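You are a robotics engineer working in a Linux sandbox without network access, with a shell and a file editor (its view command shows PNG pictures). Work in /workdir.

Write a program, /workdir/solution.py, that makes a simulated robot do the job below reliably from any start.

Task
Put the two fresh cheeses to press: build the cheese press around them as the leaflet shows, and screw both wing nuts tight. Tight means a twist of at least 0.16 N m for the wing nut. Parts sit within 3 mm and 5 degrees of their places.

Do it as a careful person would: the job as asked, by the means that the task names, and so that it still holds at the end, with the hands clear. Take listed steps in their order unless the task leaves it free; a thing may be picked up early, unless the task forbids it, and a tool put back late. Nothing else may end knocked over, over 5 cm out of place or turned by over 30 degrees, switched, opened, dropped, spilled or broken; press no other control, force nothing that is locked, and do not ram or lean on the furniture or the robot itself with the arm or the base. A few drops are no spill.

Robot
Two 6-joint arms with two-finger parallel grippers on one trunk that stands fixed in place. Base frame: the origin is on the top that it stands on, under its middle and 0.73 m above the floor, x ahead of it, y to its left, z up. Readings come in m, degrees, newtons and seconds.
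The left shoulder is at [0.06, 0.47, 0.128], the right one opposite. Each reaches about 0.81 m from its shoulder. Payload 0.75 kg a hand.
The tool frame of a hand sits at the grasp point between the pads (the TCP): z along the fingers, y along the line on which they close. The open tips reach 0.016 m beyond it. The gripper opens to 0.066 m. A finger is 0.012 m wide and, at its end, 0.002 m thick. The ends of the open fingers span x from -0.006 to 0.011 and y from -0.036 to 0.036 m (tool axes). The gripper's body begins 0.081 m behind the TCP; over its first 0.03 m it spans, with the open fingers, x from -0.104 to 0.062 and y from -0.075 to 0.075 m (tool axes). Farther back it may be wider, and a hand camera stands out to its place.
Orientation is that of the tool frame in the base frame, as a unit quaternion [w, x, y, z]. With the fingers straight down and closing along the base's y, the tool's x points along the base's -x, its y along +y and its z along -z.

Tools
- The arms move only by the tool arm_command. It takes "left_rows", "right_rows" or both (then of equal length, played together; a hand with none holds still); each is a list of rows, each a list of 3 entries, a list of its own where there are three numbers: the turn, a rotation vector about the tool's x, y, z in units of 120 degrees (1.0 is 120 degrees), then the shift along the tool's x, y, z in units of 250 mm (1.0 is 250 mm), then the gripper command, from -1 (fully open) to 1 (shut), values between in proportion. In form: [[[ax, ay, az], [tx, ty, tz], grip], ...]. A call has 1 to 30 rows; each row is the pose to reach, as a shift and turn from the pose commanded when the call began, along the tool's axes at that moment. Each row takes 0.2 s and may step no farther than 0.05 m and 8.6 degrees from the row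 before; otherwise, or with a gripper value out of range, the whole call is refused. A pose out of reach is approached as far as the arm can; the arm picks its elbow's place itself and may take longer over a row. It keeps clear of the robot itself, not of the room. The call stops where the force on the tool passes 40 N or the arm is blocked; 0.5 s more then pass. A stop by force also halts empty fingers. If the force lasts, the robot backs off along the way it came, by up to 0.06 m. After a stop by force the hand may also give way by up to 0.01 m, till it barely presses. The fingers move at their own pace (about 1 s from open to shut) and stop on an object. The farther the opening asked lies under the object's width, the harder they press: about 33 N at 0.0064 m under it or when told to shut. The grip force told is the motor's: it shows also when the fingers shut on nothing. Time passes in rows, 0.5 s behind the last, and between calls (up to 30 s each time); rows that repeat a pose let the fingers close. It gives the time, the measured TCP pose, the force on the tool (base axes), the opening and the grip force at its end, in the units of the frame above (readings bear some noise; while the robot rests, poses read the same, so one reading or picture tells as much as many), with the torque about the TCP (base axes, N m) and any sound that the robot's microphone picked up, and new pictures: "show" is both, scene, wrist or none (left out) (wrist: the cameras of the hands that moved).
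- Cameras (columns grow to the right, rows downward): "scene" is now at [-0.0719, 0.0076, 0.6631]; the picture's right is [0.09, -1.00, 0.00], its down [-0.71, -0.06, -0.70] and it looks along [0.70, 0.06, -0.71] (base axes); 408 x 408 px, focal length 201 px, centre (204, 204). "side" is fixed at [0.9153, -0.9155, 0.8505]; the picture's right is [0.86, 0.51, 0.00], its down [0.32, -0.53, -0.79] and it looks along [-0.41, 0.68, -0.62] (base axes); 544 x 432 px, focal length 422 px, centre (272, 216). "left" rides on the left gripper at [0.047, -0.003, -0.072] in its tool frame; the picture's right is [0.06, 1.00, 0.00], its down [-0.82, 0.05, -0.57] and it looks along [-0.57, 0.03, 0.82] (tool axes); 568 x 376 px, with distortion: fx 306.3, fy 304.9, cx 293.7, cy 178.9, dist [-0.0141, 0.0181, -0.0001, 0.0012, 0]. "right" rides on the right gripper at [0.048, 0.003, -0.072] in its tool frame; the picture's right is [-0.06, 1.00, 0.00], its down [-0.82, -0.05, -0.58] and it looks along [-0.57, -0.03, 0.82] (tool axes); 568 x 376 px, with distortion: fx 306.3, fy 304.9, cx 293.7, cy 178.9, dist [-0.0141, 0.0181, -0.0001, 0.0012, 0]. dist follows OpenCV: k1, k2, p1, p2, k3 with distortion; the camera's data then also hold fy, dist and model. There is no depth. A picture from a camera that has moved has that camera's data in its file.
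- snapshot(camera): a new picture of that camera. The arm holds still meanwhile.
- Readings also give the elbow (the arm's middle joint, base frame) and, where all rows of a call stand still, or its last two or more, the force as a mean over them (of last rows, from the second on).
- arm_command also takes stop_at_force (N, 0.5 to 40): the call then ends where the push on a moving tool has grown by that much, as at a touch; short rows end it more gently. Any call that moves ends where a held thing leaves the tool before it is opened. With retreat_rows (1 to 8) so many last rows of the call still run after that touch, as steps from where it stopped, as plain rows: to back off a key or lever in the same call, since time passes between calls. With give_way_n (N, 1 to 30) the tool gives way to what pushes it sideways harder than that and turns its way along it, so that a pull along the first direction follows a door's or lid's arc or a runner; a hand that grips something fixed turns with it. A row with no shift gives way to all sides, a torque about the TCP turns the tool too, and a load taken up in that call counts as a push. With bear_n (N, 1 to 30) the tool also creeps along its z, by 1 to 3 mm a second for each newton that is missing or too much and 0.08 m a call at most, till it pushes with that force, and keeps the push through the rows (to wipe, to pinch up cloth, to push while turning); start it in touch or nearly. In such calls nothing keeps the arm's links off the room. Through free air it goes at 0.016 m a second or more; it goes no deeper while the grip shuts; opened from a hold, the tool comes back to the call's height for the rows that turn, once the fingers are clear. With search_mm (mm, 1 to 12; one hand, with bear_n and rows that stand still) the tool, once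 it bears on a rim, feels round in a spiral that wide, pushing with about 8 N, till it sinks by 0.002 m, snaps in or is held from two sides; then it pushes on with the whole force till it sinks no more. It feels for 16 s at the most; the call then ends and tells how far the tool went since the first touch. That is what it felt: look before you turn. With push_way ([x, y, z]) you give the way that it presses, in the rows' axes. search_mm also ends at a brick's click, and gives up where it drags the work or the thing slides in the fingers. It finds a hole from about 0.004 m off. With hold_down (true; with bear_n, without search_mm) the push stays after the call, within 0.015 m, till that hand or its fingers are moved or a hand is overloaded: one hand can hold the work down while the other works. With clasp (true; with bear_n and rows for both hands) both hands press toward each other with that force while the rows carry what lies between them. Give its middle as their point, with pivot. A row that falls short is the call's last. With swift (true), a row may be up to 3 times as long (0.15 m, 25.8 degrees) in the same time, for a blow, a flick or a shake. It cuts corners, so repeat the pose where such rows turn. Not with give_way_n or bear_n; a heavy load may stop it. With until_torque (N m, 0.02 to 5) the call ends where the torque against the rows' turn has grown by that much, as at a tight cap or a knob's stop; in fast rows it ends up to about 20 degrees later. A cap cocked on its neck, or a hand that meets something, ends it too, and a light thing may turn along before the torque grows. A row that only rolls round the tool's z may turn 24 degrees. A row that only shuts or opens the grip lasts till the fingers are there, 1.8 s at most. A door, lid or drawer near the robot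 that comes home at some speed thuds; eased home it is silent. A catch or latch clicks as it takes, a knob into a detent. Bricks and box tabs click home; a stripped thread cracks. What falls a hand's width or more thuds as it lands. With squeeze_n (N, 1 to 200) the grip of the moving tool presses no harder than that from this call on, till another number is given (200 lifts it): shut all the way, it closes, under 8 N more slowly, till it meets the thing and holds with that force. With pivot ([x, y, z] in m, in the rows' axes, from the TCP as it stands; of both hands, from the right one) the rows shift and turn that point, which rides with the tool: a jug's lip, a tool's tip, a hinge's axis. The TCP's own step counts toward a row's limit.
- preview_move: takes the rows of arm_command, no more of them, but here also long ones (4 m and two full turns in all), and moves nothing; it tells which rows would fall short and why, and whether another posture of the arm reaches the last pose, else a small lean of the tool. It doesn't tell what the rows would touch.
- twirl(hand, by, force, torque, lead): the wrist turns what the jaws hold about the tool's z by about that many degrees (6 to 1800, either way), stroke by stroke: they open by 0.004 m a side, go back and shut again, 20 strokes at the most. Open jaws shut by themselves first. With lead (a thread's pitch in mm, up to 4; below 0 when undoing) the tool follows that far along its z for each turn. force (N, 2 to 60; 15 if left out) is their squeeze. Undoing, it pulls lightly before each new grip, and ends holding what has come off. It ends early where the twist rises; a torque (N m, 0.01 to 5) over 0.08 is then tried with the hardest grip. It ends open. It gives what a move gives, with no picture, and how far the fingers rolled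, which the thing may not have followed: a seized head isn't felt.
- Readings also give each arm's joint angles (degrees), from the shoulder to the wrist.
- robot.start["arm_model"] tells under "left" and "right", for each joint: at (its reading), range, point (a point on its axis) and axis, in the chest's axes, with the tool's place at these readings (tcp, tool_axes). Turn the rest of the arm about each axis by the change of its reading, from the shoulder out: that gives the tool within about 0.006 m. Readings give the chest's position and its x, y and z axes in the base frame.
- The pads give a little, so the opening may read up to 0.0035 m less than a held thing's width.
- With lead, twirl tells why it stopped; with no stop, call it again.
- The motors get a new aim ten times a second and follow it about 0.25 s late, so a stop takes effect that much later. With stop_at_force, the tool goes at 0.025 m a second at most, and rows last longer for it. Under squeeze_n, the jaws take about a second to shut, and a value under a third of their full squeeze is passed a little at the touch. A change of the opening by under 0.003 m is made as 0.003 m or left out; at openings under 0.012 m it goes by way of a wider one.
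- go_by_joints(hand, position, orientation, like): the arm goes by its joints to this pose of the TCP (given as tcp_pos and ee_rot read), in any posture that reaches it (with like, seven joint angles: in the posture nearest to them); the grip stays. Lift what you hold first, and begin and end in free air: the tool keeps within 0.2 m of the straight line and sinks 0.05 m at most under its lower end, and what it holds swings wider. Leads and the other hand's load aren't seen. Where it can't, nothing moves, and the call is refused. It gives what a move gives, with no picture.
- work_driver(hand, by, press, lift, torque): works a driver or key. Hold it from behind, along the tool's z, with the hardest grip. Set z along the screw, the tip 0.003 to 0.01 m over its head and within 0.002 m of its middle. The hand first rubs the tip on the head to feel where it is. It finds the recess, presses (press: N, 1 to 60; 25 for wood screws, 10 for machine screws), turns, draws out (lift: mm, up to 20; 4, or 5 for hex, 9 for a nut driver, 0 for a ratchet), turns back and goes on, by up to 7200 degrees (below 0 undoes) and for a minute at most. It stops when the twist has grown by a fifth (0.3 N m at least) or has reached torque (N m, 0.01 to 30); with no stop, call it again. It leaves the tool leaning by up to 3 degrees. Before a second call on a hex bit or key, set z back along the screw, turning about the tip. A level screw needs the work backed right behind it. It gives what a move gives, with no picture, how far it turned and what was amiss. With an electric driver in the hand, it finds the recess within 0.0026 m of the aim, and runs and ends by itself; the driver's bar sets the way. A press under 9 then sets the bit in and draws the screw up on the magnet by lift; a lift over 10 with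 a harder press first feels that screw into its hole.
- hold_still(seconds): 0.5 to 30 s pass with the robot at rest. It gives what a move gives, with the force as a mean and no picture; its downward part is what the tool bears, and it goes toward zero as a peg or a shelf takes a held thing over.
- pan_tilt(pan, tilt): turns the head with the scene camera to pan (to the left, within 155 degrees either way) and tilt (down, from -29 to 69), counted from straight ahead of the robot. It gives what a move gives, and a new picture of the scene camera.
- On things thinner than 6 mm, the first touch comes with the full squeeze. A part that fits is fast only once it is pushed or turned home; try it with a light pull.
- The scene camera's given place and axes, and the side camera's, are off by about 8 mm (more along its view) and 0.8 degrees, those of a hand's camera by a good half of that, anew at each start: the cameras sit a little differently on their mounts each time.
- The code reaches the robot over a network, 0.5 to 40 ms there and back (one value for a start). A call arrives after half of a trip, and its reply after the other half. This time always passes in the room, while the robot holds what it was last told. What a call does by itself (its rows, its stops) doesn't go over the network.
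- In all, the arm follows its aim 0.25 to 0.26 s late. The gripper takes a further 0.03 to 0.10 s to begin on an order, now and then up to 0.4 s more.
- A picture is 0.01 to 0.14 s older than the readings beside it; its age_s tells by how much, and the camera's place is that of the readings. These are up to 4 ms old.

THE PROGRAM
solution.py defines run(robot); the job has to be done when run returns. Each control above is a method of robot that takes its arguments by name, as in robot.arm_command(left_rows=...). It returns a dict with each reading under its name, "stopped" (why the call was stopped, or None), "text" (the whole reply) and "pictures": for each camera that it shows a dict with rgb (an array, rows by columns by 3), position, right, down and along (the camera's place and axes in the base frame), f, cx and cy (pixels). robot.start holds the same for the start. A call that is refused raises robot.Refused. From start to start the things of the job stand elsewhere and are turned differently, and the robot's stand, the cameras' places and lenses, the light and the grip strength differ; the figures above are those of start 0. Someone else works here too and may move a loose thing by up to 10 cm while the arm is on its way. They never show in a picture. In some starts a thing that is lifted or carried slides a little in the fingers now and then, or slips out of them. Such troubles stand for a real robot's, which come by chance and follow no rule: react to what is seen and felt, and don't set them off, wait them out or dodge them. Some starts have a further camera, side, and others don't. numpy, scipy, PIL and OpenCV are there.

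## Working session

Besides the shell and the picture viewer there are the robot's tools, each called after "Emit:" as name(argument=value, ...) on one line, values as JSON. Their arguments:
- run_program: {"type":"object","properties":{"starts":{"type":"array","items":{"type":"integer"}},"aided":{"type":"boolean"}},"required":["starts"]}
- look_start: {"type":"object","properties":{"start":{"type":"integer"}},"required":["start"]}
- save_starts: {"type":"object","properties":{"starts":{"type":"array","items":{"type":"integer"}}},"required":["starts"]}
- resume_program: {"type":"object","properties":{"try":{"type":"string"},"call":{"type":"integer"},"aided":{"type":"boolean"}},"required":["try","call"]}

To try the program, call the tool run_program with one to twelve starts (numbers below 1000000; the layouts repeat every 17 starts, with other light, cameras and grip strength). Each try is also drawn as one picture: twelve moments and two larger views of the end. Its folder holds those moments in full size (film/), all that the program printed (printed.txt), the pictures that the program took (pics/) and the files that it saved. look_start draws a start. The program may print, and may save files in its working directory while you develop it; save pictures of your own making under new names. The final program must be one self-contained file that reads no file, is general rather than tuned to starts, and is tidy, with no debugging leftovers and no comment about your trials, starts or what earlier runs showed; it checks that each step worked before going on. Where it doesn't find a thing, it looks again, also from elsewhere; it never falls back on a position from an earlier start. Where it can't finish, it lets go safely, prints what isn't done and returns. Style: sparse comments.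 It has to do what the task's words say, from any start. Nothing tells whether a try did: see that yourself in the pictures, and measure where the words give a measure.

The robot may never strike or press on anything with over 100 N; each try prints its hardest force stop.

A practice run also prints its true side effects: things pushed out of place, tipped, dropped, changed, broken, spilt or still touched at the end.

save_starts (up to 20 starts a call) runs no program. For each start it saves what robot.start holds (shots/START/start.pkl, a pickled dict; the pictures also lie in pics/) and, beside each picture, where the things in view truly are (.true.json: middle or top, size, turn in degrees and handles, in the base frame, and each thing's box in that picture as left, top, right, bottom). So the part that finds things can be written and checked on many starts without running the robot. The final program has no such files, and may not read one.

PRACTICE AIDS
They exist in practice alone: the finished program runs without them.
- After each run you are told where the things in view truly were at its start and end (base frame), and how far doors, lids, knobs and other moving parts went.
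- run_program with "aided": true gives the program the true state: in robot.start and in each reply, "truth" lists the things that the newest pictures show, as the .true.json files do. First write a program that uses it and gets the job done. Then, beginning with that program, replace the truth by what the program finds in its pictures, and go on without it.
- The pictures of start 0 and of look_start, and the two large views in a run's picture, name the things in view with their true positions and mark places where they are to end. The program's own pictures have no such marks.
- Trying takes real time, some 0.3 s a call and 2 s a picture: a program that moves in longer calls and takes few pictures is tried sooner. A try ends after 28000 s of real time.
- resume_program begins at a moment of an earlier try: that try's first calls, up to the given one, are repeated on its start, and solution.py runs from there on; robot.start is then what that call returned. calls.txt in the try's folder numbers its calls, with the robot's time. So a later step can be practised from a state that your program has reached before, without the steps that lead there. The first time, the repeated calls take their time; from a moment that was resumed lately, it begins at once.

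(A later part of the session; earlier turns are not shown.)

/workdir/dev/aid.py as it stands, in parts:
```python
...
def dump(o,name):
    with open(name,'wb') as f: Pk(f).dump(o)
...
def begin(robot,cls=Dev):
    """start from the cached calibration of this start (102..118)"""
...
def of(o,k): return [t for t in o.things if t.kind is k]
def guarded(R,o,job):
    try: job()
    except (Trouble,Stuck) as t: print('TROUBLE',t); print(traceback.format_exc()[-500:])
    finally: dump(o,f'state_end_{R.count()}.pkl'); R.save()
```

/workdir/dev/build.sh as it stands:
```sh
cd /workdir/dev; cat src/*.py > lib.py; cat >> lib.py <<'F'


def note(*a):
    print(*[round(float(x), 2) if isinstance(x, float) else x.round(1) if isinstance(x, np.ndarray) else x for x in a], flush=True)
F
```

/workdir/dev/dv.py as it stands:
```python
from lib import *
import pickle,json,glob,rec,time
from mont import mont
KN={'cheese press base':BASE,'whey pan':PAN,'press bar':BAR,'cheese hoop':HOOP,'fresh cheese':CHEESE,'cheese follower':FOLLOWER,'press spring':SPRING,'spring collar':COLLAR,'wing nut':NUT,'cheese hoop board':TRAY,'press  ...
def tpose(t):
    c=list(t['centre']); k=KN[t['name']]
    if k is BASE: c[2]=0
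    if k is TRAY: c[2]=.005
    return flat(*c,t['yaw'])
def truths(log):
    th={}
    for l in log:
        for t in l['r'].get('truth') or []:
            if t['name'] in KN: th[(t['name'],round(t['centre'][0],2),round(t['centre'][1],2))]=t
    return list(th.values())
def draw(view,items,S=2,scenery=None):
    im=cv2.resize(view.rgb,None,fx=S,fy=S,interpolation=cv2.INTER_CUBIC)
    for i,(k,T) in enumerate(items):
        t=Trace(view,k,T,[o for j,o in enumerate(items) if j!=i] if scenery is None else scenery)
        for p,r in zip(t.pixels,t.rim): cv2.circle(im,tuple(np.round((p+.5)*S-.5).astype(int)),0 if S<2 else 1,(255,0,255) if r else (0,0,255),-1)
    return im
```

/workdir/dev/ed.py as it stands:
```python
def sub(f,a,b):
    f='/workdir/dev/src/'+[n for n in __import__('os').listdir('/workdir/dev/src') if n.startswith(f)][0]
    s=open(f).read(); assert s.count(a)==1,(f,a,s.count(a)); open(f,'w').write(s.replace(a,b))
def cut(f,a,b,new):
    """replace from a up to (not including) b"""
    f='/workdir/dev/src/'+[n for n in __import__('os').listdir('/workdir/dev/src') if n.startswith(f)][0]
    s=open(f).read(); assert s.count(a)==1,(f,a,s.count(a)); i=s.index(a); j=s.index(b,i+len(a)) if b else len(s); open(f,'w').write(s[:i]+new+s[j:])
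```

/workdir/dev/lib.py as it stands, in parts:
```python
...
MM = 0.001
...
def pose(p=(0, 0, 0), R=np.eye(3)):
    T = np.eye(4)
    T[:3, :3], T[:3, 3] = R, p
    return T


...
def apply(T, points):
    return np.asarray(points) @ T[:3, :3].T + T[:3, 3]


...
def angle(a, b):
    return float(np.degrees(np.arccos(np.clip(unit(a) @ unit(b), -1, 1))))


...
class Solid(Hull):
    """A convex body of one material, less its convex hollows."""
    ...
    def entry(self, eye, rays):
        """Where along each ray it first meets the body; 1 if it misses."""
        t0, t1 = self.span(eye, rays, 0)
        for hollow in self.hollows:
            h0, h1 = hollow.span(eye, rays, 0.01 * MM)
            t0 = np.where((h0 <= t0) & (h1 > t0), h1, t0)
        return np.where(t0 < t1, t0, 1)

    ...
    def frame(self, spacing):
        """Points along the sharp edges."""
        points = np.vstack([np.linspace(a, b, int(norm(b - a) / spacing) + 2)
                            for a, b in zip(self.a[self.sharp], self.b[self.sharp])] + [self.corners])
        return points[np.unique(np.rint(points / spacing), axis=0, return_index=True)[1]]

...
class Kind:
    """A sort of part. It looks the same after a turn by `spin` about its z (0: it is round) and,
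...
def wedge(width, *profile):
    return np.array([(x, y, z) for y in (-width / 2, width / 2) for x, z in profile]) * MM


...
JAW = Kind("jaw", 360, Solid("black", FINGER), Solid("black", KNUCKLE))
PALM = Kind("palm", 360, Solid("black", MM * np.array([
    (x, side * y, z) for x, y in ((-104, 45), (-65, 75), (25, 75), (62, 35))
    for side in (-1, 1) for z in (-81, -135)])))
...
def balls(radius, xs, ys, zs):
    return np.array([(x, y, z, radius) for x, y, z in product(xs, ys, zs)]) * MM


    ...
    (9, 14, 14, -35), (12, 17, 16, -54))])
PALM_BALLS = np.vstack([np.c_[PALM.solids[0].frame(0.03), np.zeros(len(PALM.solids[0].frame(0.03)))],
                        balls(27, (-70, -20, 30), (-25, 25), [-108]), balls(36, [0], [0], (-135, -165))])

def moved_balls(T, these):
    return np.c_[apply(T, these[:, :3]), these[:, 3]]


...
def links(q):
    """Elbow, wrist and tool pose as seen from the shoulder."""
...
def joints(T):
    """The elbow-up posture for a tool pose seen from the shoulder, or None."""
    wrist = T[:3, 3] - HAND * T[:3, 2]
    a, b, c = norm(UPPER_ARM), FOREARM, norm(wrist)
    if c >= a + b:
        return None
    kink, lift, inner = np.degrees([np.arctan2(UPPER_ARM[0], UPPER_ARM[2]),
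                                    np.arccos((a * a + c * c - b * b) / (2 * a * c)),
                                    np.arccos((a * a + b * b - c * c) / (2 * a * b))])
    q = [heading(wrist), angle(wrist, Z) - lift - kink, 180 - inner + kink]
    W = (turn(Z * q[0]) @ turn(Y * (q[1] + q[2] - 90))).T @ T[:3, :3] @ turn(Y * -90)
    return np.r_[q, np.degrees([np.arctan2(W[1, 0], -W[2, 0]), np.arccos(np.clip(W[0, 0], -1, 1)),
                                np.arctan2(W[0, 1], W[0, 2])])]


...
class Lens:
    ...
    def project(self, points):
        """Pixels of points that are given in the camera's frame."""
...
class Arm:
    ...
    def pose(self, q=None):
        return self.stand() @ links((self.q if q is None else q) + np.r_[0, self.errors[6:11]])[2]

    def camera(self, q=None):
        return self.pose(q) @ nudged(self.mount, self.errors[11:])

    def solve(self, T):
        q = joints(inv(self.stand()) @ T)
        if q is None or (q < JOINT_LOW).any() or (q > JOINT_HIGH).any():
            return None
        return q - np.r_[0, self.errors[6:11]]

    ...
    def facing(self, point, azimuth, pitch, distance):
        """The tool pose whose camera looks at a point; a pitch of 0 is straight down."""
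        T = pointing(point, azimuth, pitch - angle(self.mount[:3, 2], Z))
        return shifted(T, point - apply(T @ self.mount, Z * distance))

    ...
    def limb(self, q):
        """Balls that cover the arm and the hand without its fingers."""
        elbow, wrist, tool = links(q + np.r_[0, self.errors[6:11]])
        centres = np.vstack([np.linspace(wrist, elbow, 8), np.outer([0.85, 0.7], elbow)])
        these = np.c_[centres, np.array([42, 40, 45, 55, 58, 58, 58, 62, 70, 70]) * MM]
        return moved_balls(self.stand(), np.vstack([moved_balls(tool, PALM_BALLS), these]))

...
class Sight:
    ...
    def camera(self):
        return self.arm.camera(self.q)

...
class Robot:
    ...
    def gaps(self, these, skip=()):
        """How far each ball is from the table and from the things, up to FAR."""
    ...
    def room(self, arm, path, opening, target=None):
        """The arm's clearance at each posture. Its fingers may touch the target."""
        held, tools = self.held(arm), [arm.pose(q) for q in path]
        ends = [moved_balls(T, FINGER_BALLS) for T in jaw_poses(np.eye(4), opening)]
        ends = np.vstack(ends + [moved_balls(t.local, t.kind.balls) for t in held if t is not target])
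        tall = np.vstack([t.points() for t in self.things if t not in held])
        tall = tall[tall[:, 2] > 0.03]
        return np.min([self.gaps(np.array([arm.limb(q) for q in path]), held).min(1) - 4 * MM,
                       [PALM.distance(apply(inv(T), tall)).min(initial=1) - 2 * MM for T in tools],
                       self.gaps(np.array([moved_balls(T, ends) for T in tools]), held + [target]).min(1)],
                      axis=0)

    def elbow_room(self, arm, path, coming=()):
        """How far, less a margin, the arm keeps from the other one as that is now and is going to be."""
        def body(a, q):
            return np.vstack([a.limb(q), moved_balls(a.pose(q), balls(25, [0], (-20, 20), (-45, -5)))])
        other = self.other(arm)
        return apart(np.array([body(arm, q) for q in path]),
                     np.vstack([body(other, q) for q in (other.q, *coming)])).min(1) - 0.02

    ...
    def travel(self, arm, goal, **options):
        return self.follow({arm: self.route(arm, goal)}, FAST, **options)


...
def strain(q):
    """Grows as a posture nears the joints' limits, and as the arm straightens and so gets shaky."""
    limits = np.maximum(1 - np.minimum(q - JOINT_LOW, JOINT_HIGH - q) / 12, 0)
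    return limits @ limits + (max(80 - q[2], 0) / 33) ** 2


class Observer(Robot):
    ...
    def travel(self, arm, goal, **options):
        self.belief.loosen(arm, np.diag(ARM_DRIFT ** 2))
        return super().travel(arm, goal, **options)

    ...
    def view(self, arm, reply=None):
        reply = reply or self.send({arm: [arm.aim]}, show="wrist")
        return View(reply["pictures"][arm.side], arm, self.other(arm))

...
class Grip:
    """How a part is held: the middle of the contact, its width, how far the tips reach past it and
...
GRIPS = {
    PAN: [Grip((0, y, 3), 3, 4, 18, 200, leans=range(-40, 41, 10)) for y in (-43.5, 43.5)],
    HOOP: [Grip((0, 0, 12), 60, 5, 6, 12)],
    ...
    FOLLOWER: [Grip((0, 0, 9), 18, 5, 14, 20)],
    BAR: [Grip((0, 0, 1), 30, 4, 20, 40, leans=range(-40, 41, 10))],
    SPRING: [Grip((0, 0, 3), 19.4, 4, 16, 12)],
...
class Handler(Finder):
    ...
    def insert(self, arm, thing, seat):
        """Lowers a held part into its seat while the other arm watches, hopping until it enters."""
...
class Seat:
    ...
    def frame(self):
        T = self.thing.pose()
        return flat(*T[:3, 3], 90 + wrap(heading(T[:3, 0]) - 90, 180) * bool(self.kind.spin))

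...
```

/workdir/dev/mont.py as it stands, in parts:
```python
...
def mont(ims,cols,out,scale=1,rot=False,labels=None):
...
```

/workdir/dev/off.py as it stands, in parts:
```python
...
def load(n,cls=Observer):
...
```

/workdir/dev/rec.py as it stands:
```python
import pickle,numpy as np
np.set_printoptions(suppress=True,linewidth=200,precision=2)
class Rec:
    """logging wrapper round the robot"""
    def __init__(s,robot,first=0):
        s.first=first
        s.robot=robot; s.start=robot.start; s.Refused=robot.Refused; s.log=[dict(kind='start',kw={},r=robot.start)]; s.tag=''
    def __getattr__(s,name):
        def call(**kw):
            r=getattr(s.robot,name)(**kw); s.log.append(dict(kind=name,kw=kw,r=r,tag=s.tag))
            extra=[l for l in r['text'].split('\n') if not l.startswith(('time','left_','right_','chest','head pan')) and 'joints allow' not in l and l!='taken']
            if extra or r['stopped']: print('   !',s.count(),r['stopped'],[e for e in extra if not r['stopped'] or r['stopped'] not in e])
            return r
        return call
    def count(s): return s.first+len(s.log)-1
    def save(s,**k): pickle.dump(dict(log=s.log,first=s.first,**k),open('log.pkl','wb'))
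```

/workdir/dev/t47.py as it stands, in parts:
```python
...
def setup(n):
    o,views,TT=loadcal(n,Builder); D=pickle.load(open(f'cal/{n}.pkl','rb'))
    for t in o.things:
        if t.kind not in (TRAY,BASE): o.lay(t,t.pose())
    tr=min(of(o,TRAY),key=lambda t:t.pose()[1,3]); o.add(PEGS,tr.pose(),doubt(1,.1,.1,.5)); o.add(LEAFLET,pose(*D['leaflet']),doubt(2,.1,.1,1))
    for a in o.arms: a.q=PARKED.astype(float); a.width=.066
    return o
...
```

View /workdir/dev/m.png

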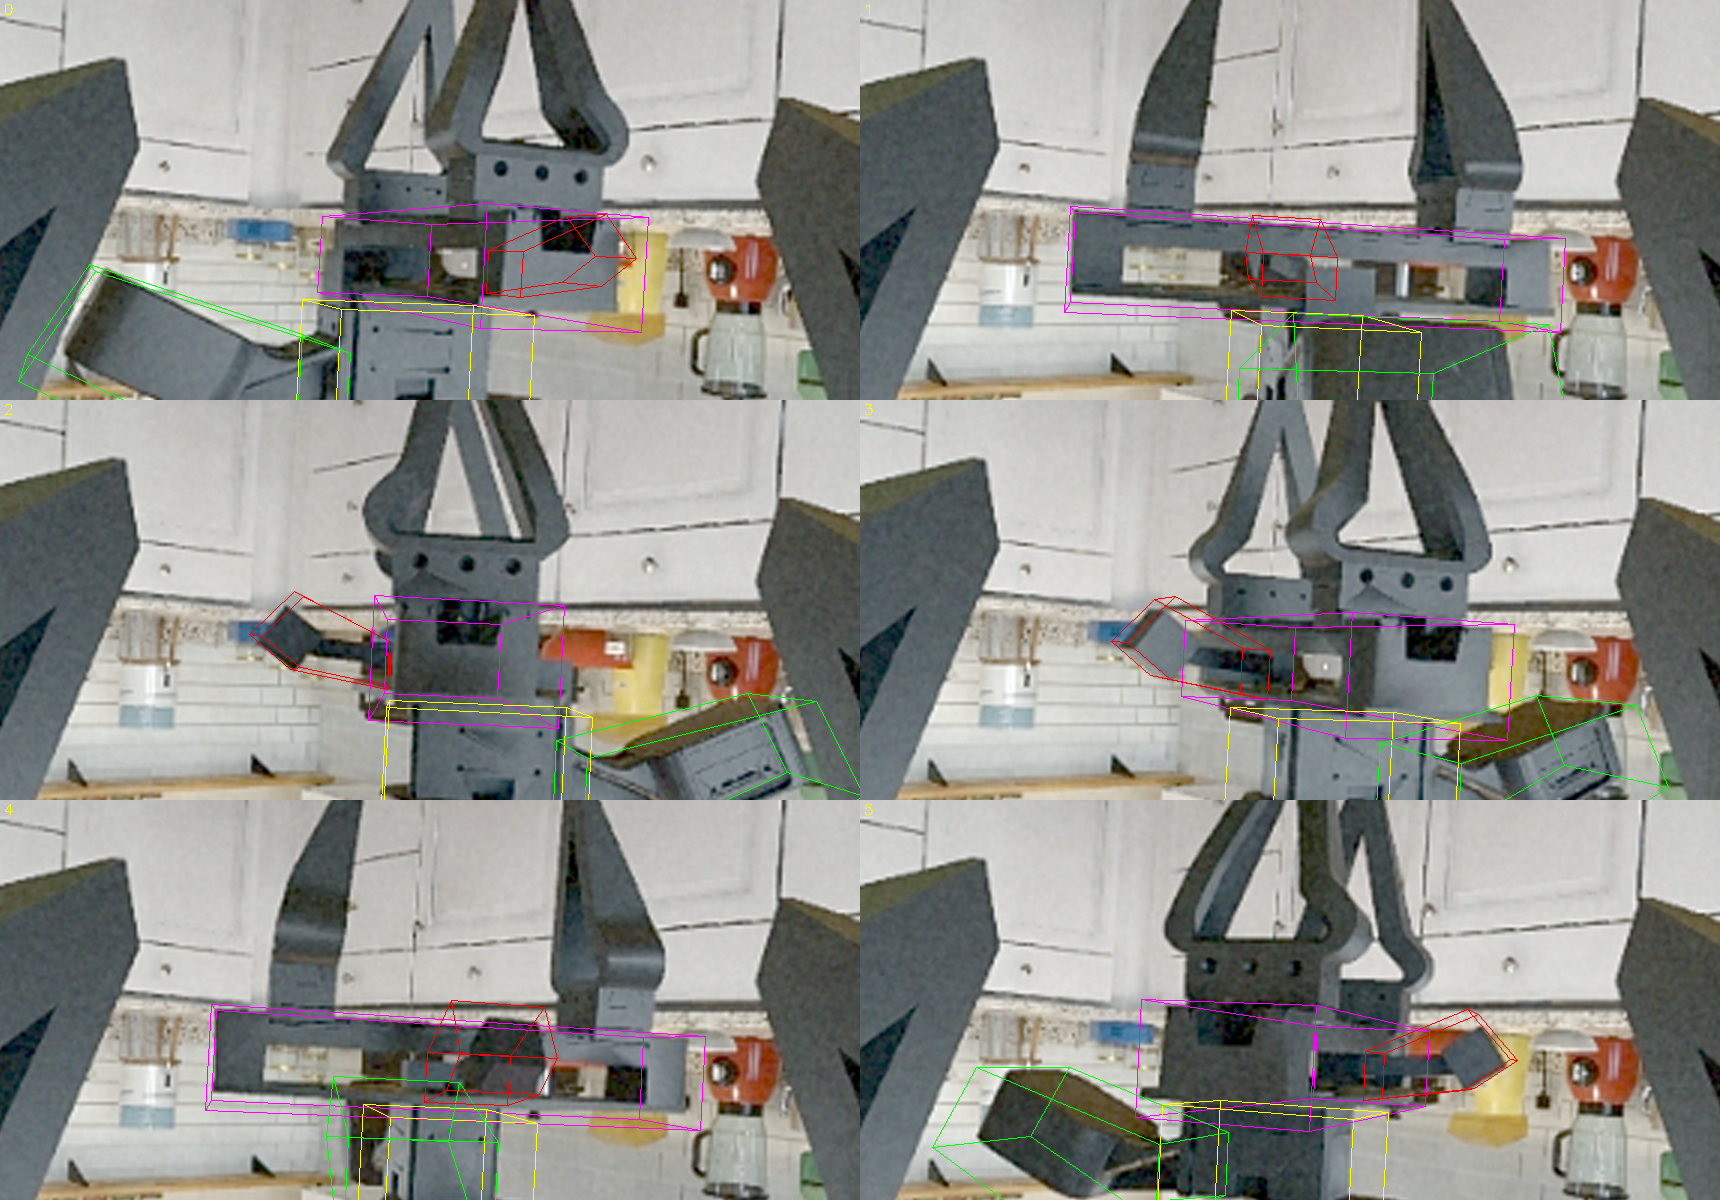

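```bash
cd /workdir/dev; export OMP_NUM_THREADS=1 OPENBLAS_NUM_THREADS=1; python - <<'E'
from ed import *
cut('c_','PALM = Kind(',None,'''PALM = Kind("palm", 360, *[Solid("black", wedge(width, *profile)) for width, profile in (
    (151, ((-20, -70), (20, -70), (20, -98), (-20, -98))),
    (50, ((20, -98), (20, -140), (-80, -142), (-118, -118), (-105, -92))),
    (22, ((20, -80), (20, -95), (50, -90), (63, -80), (50, -66))))])
''')
cut('d_','PALM_BALLS =','def moved_balls','''PALM_POINTS = np.vstack([solid.frame(9 * MM) for solid in PALM.solids])
PALM_BALLS = np.vstack([np.c_[PALM_POINTS, np.zeros(len(PALM_POINTS))], balls(36, [0], [0], (-145, -170))])


''')
sub('d_','''    if c >= a + b:''','''    if not 0.1 < c < a + b:''')
sub('d_','[42, 40, 45, 55, 58, 58, 58, 62, 70, 70]','[42, 40, 45, 55, 52, 48, 48, 58, 65, 65]')
sub('g_','''self.gaps(np.array([arm.limb(q) for q in path]), held).min(1) - 4 * MM''','''self.gaps(np.array([arm.limb(q) for q in path]), held).min(1) - 3 * MM''')
sub('g_','''        return np.vstack([a.limb(q), moved''' if 0 else '''            return np.vstack([a.limb(q), moved_balls(a.pose(q), balls(25, [0], (-20, 20), (-45, -5)))])''','''            return np.vstack([a.limb(q)[-12:], moved_balls(a.pose(q), HAND_BALLS)])''')
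sub('d_','''

def moved_balls''','''HAND_BALLS = np.vstack([balls(25, [0], (-20, 20), (-45, -5)), balls(28, [0], (-58, -20, 20, 58), [-84]),
                        balls(36, (-88, -45, -5), [0], [-116]), balls(18, [48], [0], [-80])])


def moved_balls''')
sub('i_','leans=range(-40, 41, 10)) for y','leans=range(-60, 61, 10)) for y')
sub('i_','BAR: [Grip((0, 0, 1), 30, 4, 20, 40, leans=range(-40, 41, 10))]','BAR: [Grip((0, 0, 1), 30, 4, 20, 40, leans=range(-60, 61, 10))]')
E
bash build.sh; cat > plan.sh <<'E'
(python t47.py 102 103 104 105 106 107 108 109 110 > a.txt &  python t47.py 111 112 113 114 115 116 117 118 > b.txt; wait); cat a.txt b.txt
E
time bash plan.sh
```

```text
102 base [380.  80.] 75 |  pan 3.2r | hoop 3.9l | hoop 5.4l | eese 1.8l | eese 1.4l | ower 1.5l | ower 1.2l | bar 9.2r 4.5r | ring 16.3r | ring 2.2r | llar 16.9r | llar 1.8r |  nut 4.7r |  nut 3.7r
103 base [380.  50.] 90 | RODS! |  pan 2.2r | hoop FAIL[620. 288.  33.]t0 h(14, 8) | hoop FAIL[634. 387.  34.]t0 h(17, 5) | eese FAIL[526. 219.  23.]t23 h(4, 10) | eese FAIL[538. 401.  25.]t0 h(13, 8) | ower FAIL[411. 355.  28.]t0 h(13, 10) | ower FAIL[442. 446.  28.]t0 h(13, 8) | bar FAIL[ 471. -117.   15.]t23 h(0, 2) | ring 4.2r | ring 1.5r | llar 6.2r | llar 1.8r |  nut 3.3r |  nut 3.9r
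104 base [360. -20.] 90 |  pan FAIL[ 384. -461.   18.]t0 h(23, 12) | hoop 5.6l | hoop 2.2l | eese 2.2l | eese 1.6l | ower 1.9l | ower 1.4l | bar 2.8r | ring FAIL[ 525. -431.   24.]t0 h(15, 27) | ring 3.4r | llar FAIL[ 520. -381.   14.]t0 h(11, 27) | llar 1.5r |  nut FAIL[ 380. -333.   18.]t91 h(16, 19) |  nut 1.1r
105 base [400.  30.] 90 |  pan 2.2r | hoop 2.7l | hoop 1.4l | eese 2.8l | eese 1.7l | ower 2.5l | ower 1.3l | bar 3.3r | ring 5.0r | ring 1.6r | llar 4.9r | llar 2.0r |  nut 3.6r |  nut 2.0r
106 base [390. -20.] 90 |  pan 1.7r | hoop 3.7l | hoop 4.8l | eese 2.3l | eese 1.8l | ower 2.0l | ower 1.6l | bar 2.0r | ring 2.8r | ring 3.1r | llar 3.3r | llar 1.8r |  nut 6.9r 2.7r |  nut FAIL[ 594. -480.    8.]t90 h(0, 28)
107 base [380. -30.] 85 |  pan 1.6r | hoop 8.0l 2.8r | hoop 8.3l 2.8r | eese 3.0l | eese 2.3l | ower 2.4l | ower 2.0l | bar 1.8r | ring 2.7r | ring 1.8r | llar 3.2r | llar 1.4r |  nut 4.0r |  nut 9.0r 3.2r
108 base [390.  40.] 90 |  pan 6.2r | hoop 2.7l | hoop 1.3l | eese 1.8l | eese 1.4l | ower 1.6l | ower 1.2l | bar 3.3r | ring 8.6r 2.9l | ring 1.7r | llar 10.4r 4.0l | llar 2.5r |  nut FAIL[ 475. -114.    8.]t90 h(0, 23) |  nut 2.0r
109 base [400.  20.] 90 |  pan 2.1r | hoop FAIL[610. 275.  34.]t0 h(14, 10) | hoop FAIL[667. 468.  31.]t12 h(16, 5) | eese FAIL[499. 247.  25.]t0 h(12, 11) | eese 23.0l | ower FAIL[423. 265.  28.]t0 h(12, 12) | ower 4.3l | bar 3.1r | ring 3.6r | ring 1.9r | llar 4.5r | llar 2.3r |  nut 4.1r |  nut FAIL[ 475. -376.   10.]t82 h(0, 21)
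110 base [400.  20.] 90 |  pan FAIL[ 473. -296.   19.]t0 h(22, 12) | hoop 2.0l | hoop 5.1l | eese 2.1l | eese 1.5l | ower 1.8l | ower 1.3l | bar FAIL[ 484. -159.   19.]t0 h(5, 5) | ring 10.9r 3.1l | ring 1.9r | llar 12.0r 3.8l | llar 1.8r |  nut 11.4r 4.1l |  nut FAIL[ 539. -386.    8.]t95 h(0, 29)
111 base [420.  40.] 90 |  pan FAIL[ 438. -349.   19.]t0 h(24, 12) | hoop 1.8l | hoop 1.4l | eese 1.9l | eese 2.6l | ower 1.7l | ower 1.3l | bar FAIL[ 533. -174.   19.]t0 h(0, 5) | ring FAIL[ 600. -305.   25.]t0 h(16, 27) | ring 2.0r | llar FAIL[ 659. -288.   15.]t0 h(8, 27) | llar 1.9r |  nut FAIL[ 462. -123.    9.]t87 h(0, 19) |  nut 6.9r
112 base [380. -60.] 90 | RODS! |  pan FAIL[ 385. -398.   19.]t0 h(24, 8) | hoop 3.3l | hoop 2.5l | eese 2.7l | eese 2.4l | ower 2.7l | ower 2.2l | bar FAIL[ 513. -275.   19.]t0 h(0, 1) | ring FAIL[ 552. -470.   25.]t0 h(15, 27) | ring 1.9r | llar FAIL[ 587. -418.   15.]t0 h(11, 27) | llar 1.9r |  nut FAIL[ 585. -339.   20.]t0 h(11, 19) |  nut 2.4r
113 base [380. -40.] 95 |  pan 2.3r | hoop 2.5l | hoop 2.4l | eese 2.8l | eese 1.9l | ower 2.5l | ower 1.8l | bar 2.6r | ring 3.9r | ring 3.1r | llar 4.5r | llar 2.4r |  nut 3.9r |  nut 7.3r
114 base [350.  20.] 90 |  pan 2.3r | hoop 1.4l | hoop 1.7l | eese 1.7l | eese 1.3l | ower 1.5l | ower 1.2l | bar 2.2r | ring 7.8r 2.4l | ring 1.2r | llar 6.0r | llar 1.6r |  nut 8.5r 3.7r |  nut 5.0r
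115 base [400. -30.] 95 |  pan 1.6r | hoop 10.3l 4.5r | hoop 9.0l 3.3r | eese 10.5l 5.1r | eese 2.4l | ower 9.8l 3.7r | ower 2.0l | bar 2.1r | ring 2.8r | ring 1.3r | llar 3.4r | llar 2.0r |  nut FAIL[ 426. -228.    8.]t95 h(0, 30) |  nut 3.3r
116 base [380.  60.] 85 |  pan 2.4r | hoop FAIL[617. 286.  33.]t0 h(13, 5) | hoop 22.3l | eese FAIL[514. 313.  25.]t0 h(12, 7) | eese 2.2l | ower 11.8l | ower 1.8l | bar 4.4r | ring 11.8r | ring 1.8r | llar 3.7r | llar 1.7r |  nut 4.1r |  nut FAIL[ 591. -380.   10.]t90 h(0, 19)
117 base [390. -40.] 90 |  pan 2.1r | hoop 9.7l 2.8l | hoop 7.5l 1.9l | eese 3.2l | eese 2.1l | ower 2.9l | ower 1.9l | bar 1.8r | ring 4.6r | ring 1.5r | llar 3.7r | llar 1.9r |  nut 7.3r 3.0r |  nut 4.0r
118 base [420.  20.] 90 |  pan 2.9r | hoop 2.3l | hoop 2.1l | eese 2.8l | eese 1.7l | ower 2.4l | ower 1.6l | bar 4.1r | ring 10.1r 3.9l | ring 3.3r | llar 11.9r 4.6l | llar 2.3r |  nut 8.6r 3.8r |  nut FAIL[ 672. -251.   18.]t91 h(0, 27)
real	7m44.961s
user	14m5.687s
sys	0m0.659s
```

```bash
cat > /workdir/solution.py <<'E'
import sys; sys.path.insert(0,'/workdir/dev')
from aid import *
def run(robot):
    R,o=begin(robot)
    def job():
        L,Rt=o.left,o.right; V=[]
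        for qr in ([0,35,60,0,80,0],[20,35,60,60,60,0],[-30,35,60,0,80,0]):
          o.travel(Rt,np.array(qr,float))
          for target in (.7,1.3):
            e,w,_=links(Rt.q); c=Rt.shoulder+(e*target if target<1 else e+(w-e)*.4)
            opts=[(strain(q)+d*10+abs(az-280)/30+abs(p-85)/20,q) for az in range(220,330,10) for p in (70,80,90,100) for d in (.35,.45,.55) for q in [L.solve(L.facing(c,az,p,d))] if q is not None and o.room(L,[q],.066)[0]>.025 and o.elbow_room(L,[q])[0]>.03]
            if not opts: continue
            o.travel(L,min(opts,key=first)[1])
            v=o.view(L); V.append((v.rgb,v.camera(),Rt.q.copy(),Rt.width))
        pickle.dump((V,Rt,L),open('hand.pkl','wb'))
    guarded(R,o,job)
E
```

```text
(no output)
```

Emit:
run_program(starts=[107], aided=true)

```text
start 107: the program ran to its end; ended at 42 s after 18 calls; force stops 0; side effects: none; picture: runs/033_start107/film.png
truly, at the start (base frame, m): cheese press base middle [0.476, -0.056, 0.08], turned -26.0 degrees; whey pan middle [0.436, -0.448, 0.019], turned 91.0 degrees; press bar middle [0.479, -0.261, 0.019], turned -179.0 degrees; cheese hoop middle [0.386, 0.373, 0.03], turned 68.0 degrees; fresh cheese middle [0.588, 0.167, 0.025], turned -66.0 degrees; cheese follower middle [0.426, 0.193, 0.028], turned 86.0 degrees; press spring middle [0.532, -0.463, 0.025], turned 102.0 degrees; spring collar middle [0.554, -0.383, 0.015], turned 94.0 degrees; cheese hoop middle [0.653, 0.335, 0.034], turned 31.0 degrees; fresh cheese middle [0.506, 0.292, 0.025], turned -173.0 degrees; cheese follower middle [0.432, 0.293, 0.028], turned 86.0 degrees; press spring middle [0.664, -0.438, 0.025], turned 99.0 degrees; spring collar middle [0.51, -0.39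, 0.015], turned 103.0 degrees; wing nut middle [0.637, -0.369, 0.018], turned 120.0 degrees; wing nut middle [0.495, -0.205, 0.008], turned -164.0 degrees; leaflet middle [0.188, 0.027, 0.133], turned 82.0 degrees
truly, at the end (base frame, m): cheese press base middle [0.476, -0.056, 0.08], turned -26.0 degrees; whey pan middle [0.436, -0.448, 0.019], turned 91.0 degrees; press bar middle [0.479, -0.261, 0.019], turned -179.0 degrees; cheese hoop middle [0.386, 0.373, 0.03], turned 68.0 degrees; fresh cheese middle [0.588, 0.167, 0.025], turned -66.0 degrees; cheese follower middle [0.426, 0.193, 0.028], turned 86.0 degrees; press spring middle [0.532, -0.463, 0.025], turned 102.0 degrees; spring collar middle [0.554, -0.383, 0.015], turned 94.0 degrees; cheese hoop middle [0.653, 0.335, 0.034], turned 31.0 degrees; fresh cheese middle [0.506, 0.292, 0.025], turned -173.0 degrees; cheese follower middle [0.432, 0.293, 0.028], turned 86.0 degrees; press spring middle [0.664, -0.438, 0.025], turned 99.0 degrees; spring collar middle [0.51, -0.39, 0.015], turned 103.0 degrees; wing nut middle [0.637, -0.369, 0.018], turned 120.0 degrees; wing nut middle [0.495, -0.205, 0.008], turned -164.0 degrees; leaflet middle [0.188, 0.027, 0.133], turned 82.0 degrees
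```

```bash
cd /workdir/dev; export OMP_NUM_THREADS=1 OPENBLAS_NUM_THREADS=1; cat > t49.py <<'E'
from aid import *
V,Rt,L=pickle.load(open('/workdir/runs/033_start107/hand.pkl','rb'))
ims=[]
for rgb,cam,q,w in V:
    S=1.5; im=cv2.resize(np.uint8(255*(rgb/255.)**.55),None,fx=S,fy=S,interpolation=cv2.INTER_CUBIC); T=Rt.pose(q)
    for b in Rt.limb(q)[-12:]:
        p=apply(inv(cam),b[:3]); c=(L.lens.project(p)+.5)*S
        cv2.circle(im,tuple(c.astype(int)),max(1,int(b[3]/p[2]*306*S)),(255,0,255),1)
    ims.append(im)
mont(ims,2,'m.png')
E
python t49.py
```

```text
(no output)
```

View /workdir/dev/m.png

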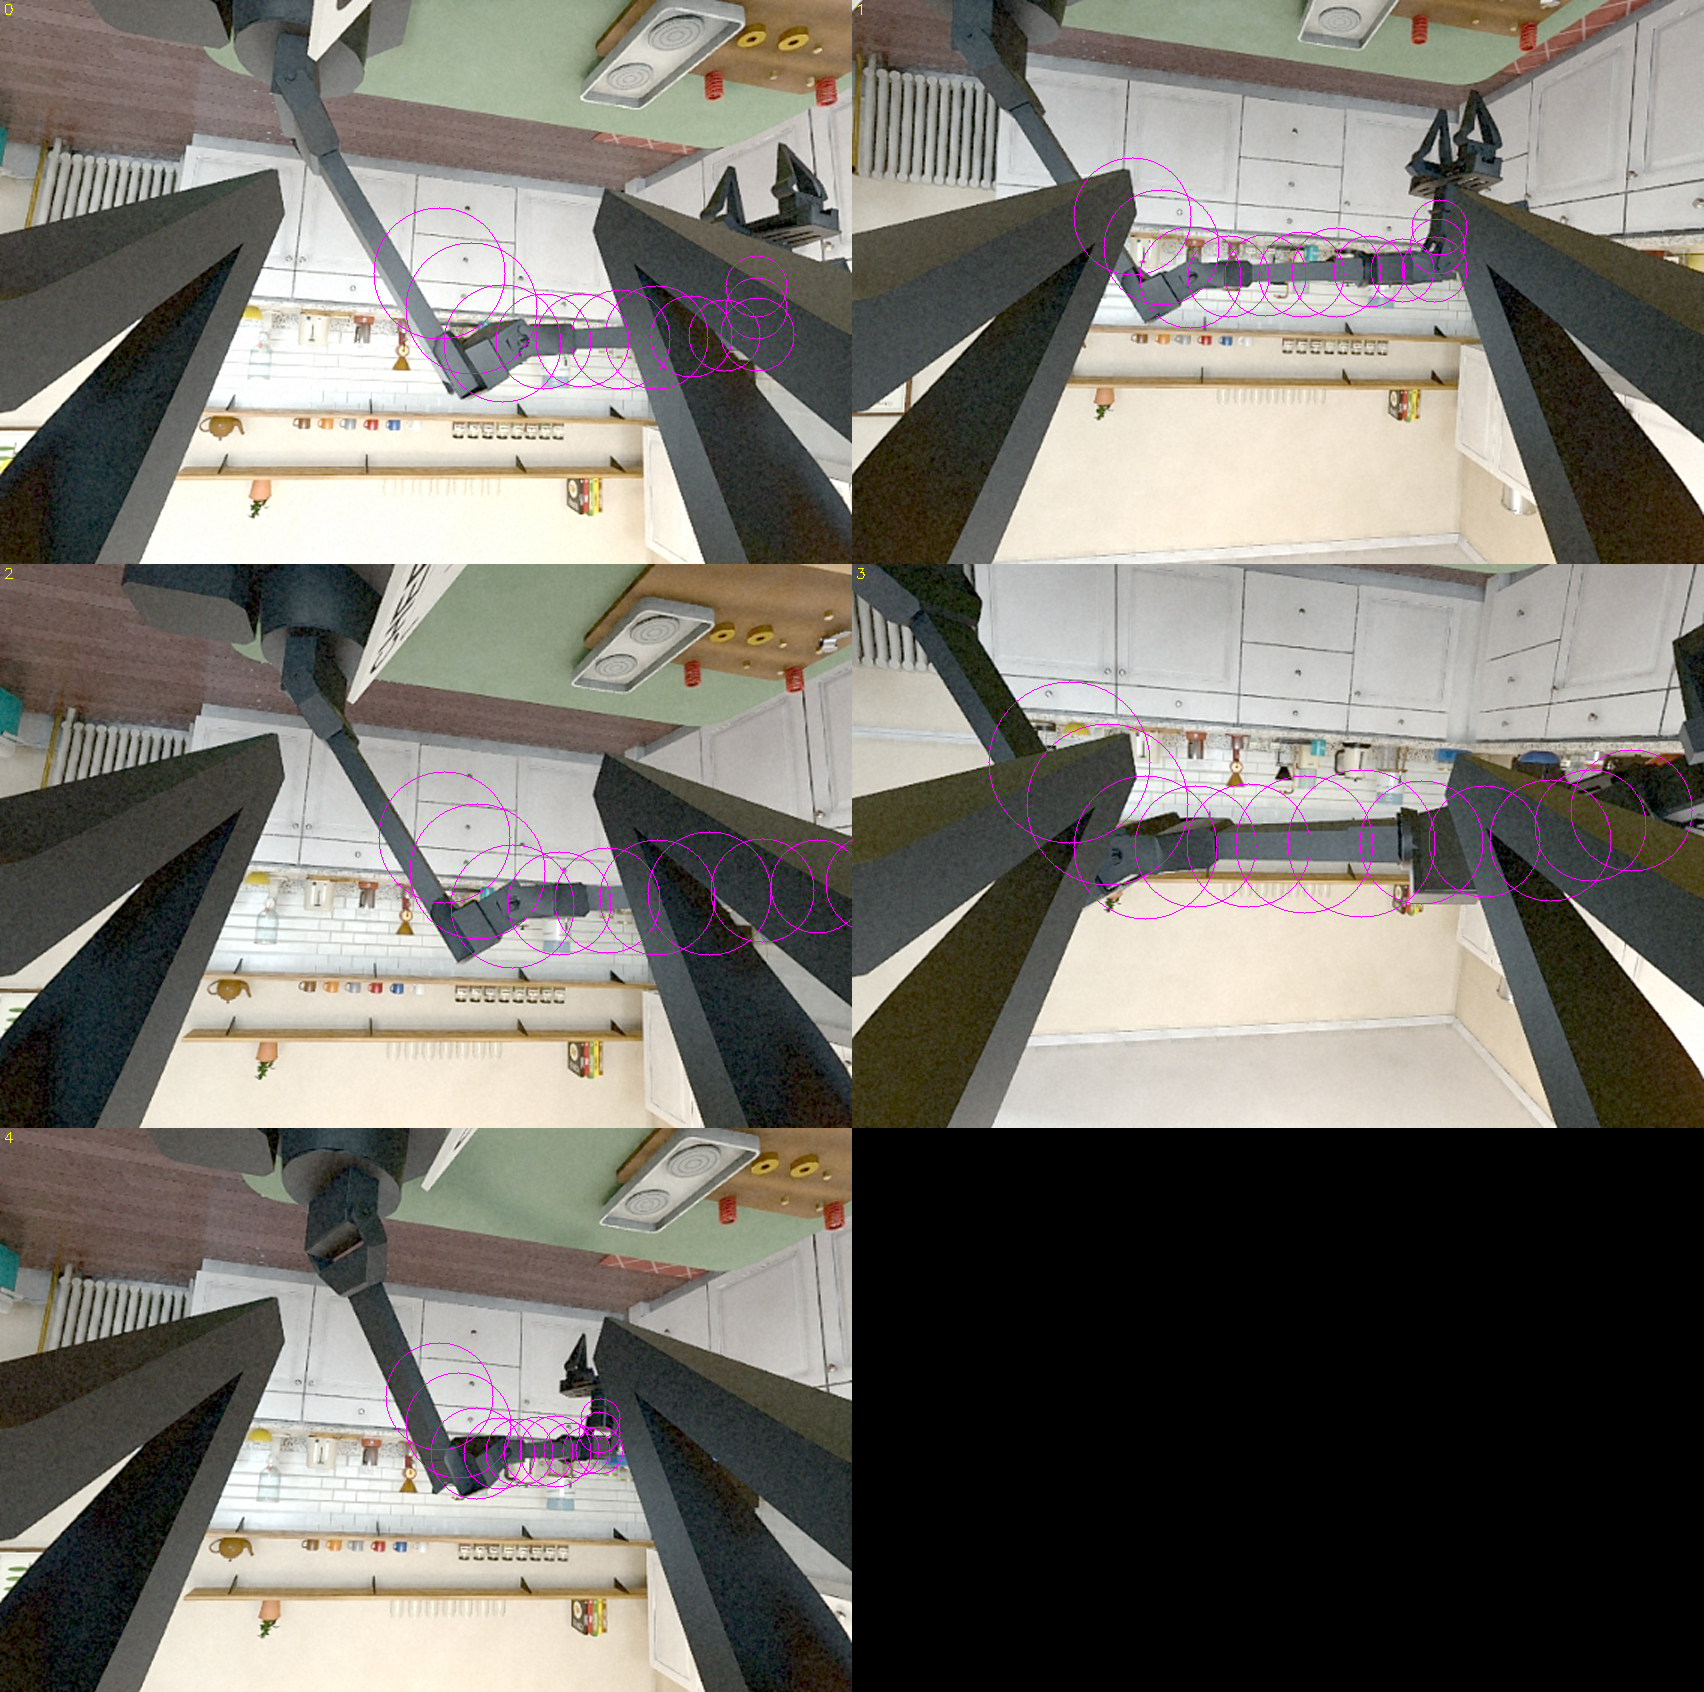

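```bash
cd /workdir/dev; export OMP_NUM_THREADS=1 OPENBLAS_NUM_THREADS=1; cat > t51.py <<'E'
from t47 import *
ims=[]
for n in range(102,119):
    o=setup(n)
    for t in of(o,NUT):
        T=t.pose(); c=T[:3,3]
        if angle(T[:3,2],Z)<20 : print(n,'upright',c.round(3),round(angle(T[:3,2],Z))); continue
        S=2; im=np.full((200,200,3),(120,170,120),np.uint8)
        g=np.mgrid[0:200,0:200]; P=np.c_[c[0]+(100-g[0].ravel())*MM/S,c[1]+(100-g[1].ravel())*MM/S,np.zeros(40000)]
        H=np.zeros(40000); col=im.reshape(-1,3)
        for u in o.things:
            if u.kind in (TRAY,PEGS,NUT):
                U=u.pose(); eye=c*[1,1,0]+Z*20
                for s in u.kind.solids:
                    h=20*(1-s.entry(apply(inv(U),eye),(P-eye)@U[:3,:3])); m=h>H+1e-5; H[m]=h[m]
                    col[m]={TRAY:(120,80,40),PEGS:(240,200,120)}.get(u.kind) or np.clip(h[m,None]*11000+40,0,255)
        cv2.putText(im,f'{n} {c[0]:.2f} {c[1]:.2f} t{angle(T[:3,2],Z):.0f} w{90-angle(T[:3,0],Z):.0f}',(2,195),0,.4,(255,255,0)); ims.append(im)
mont(ims,8,'m.png')
E
python t51.py
```

```text
104 upright [ 0.57 -0.33  0.02] 0
105 upright [ 0.65 -0.24  0.02] 0
106 upright [ 0.57 -0.33  0.02] 0
108 upright [ 0.65 -0.24  0.02] 0
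109 upright [ 0.6  -0.24  0.02] 0
112 upright [ 0.58 -0.34  0.02] 0
112 upright [ 0.64 -0.34  0.02] 0
113 upright [ 0.6  -0.34  0.02] 0
117 upright [ 0.58 -0.35  0.02] 0
```

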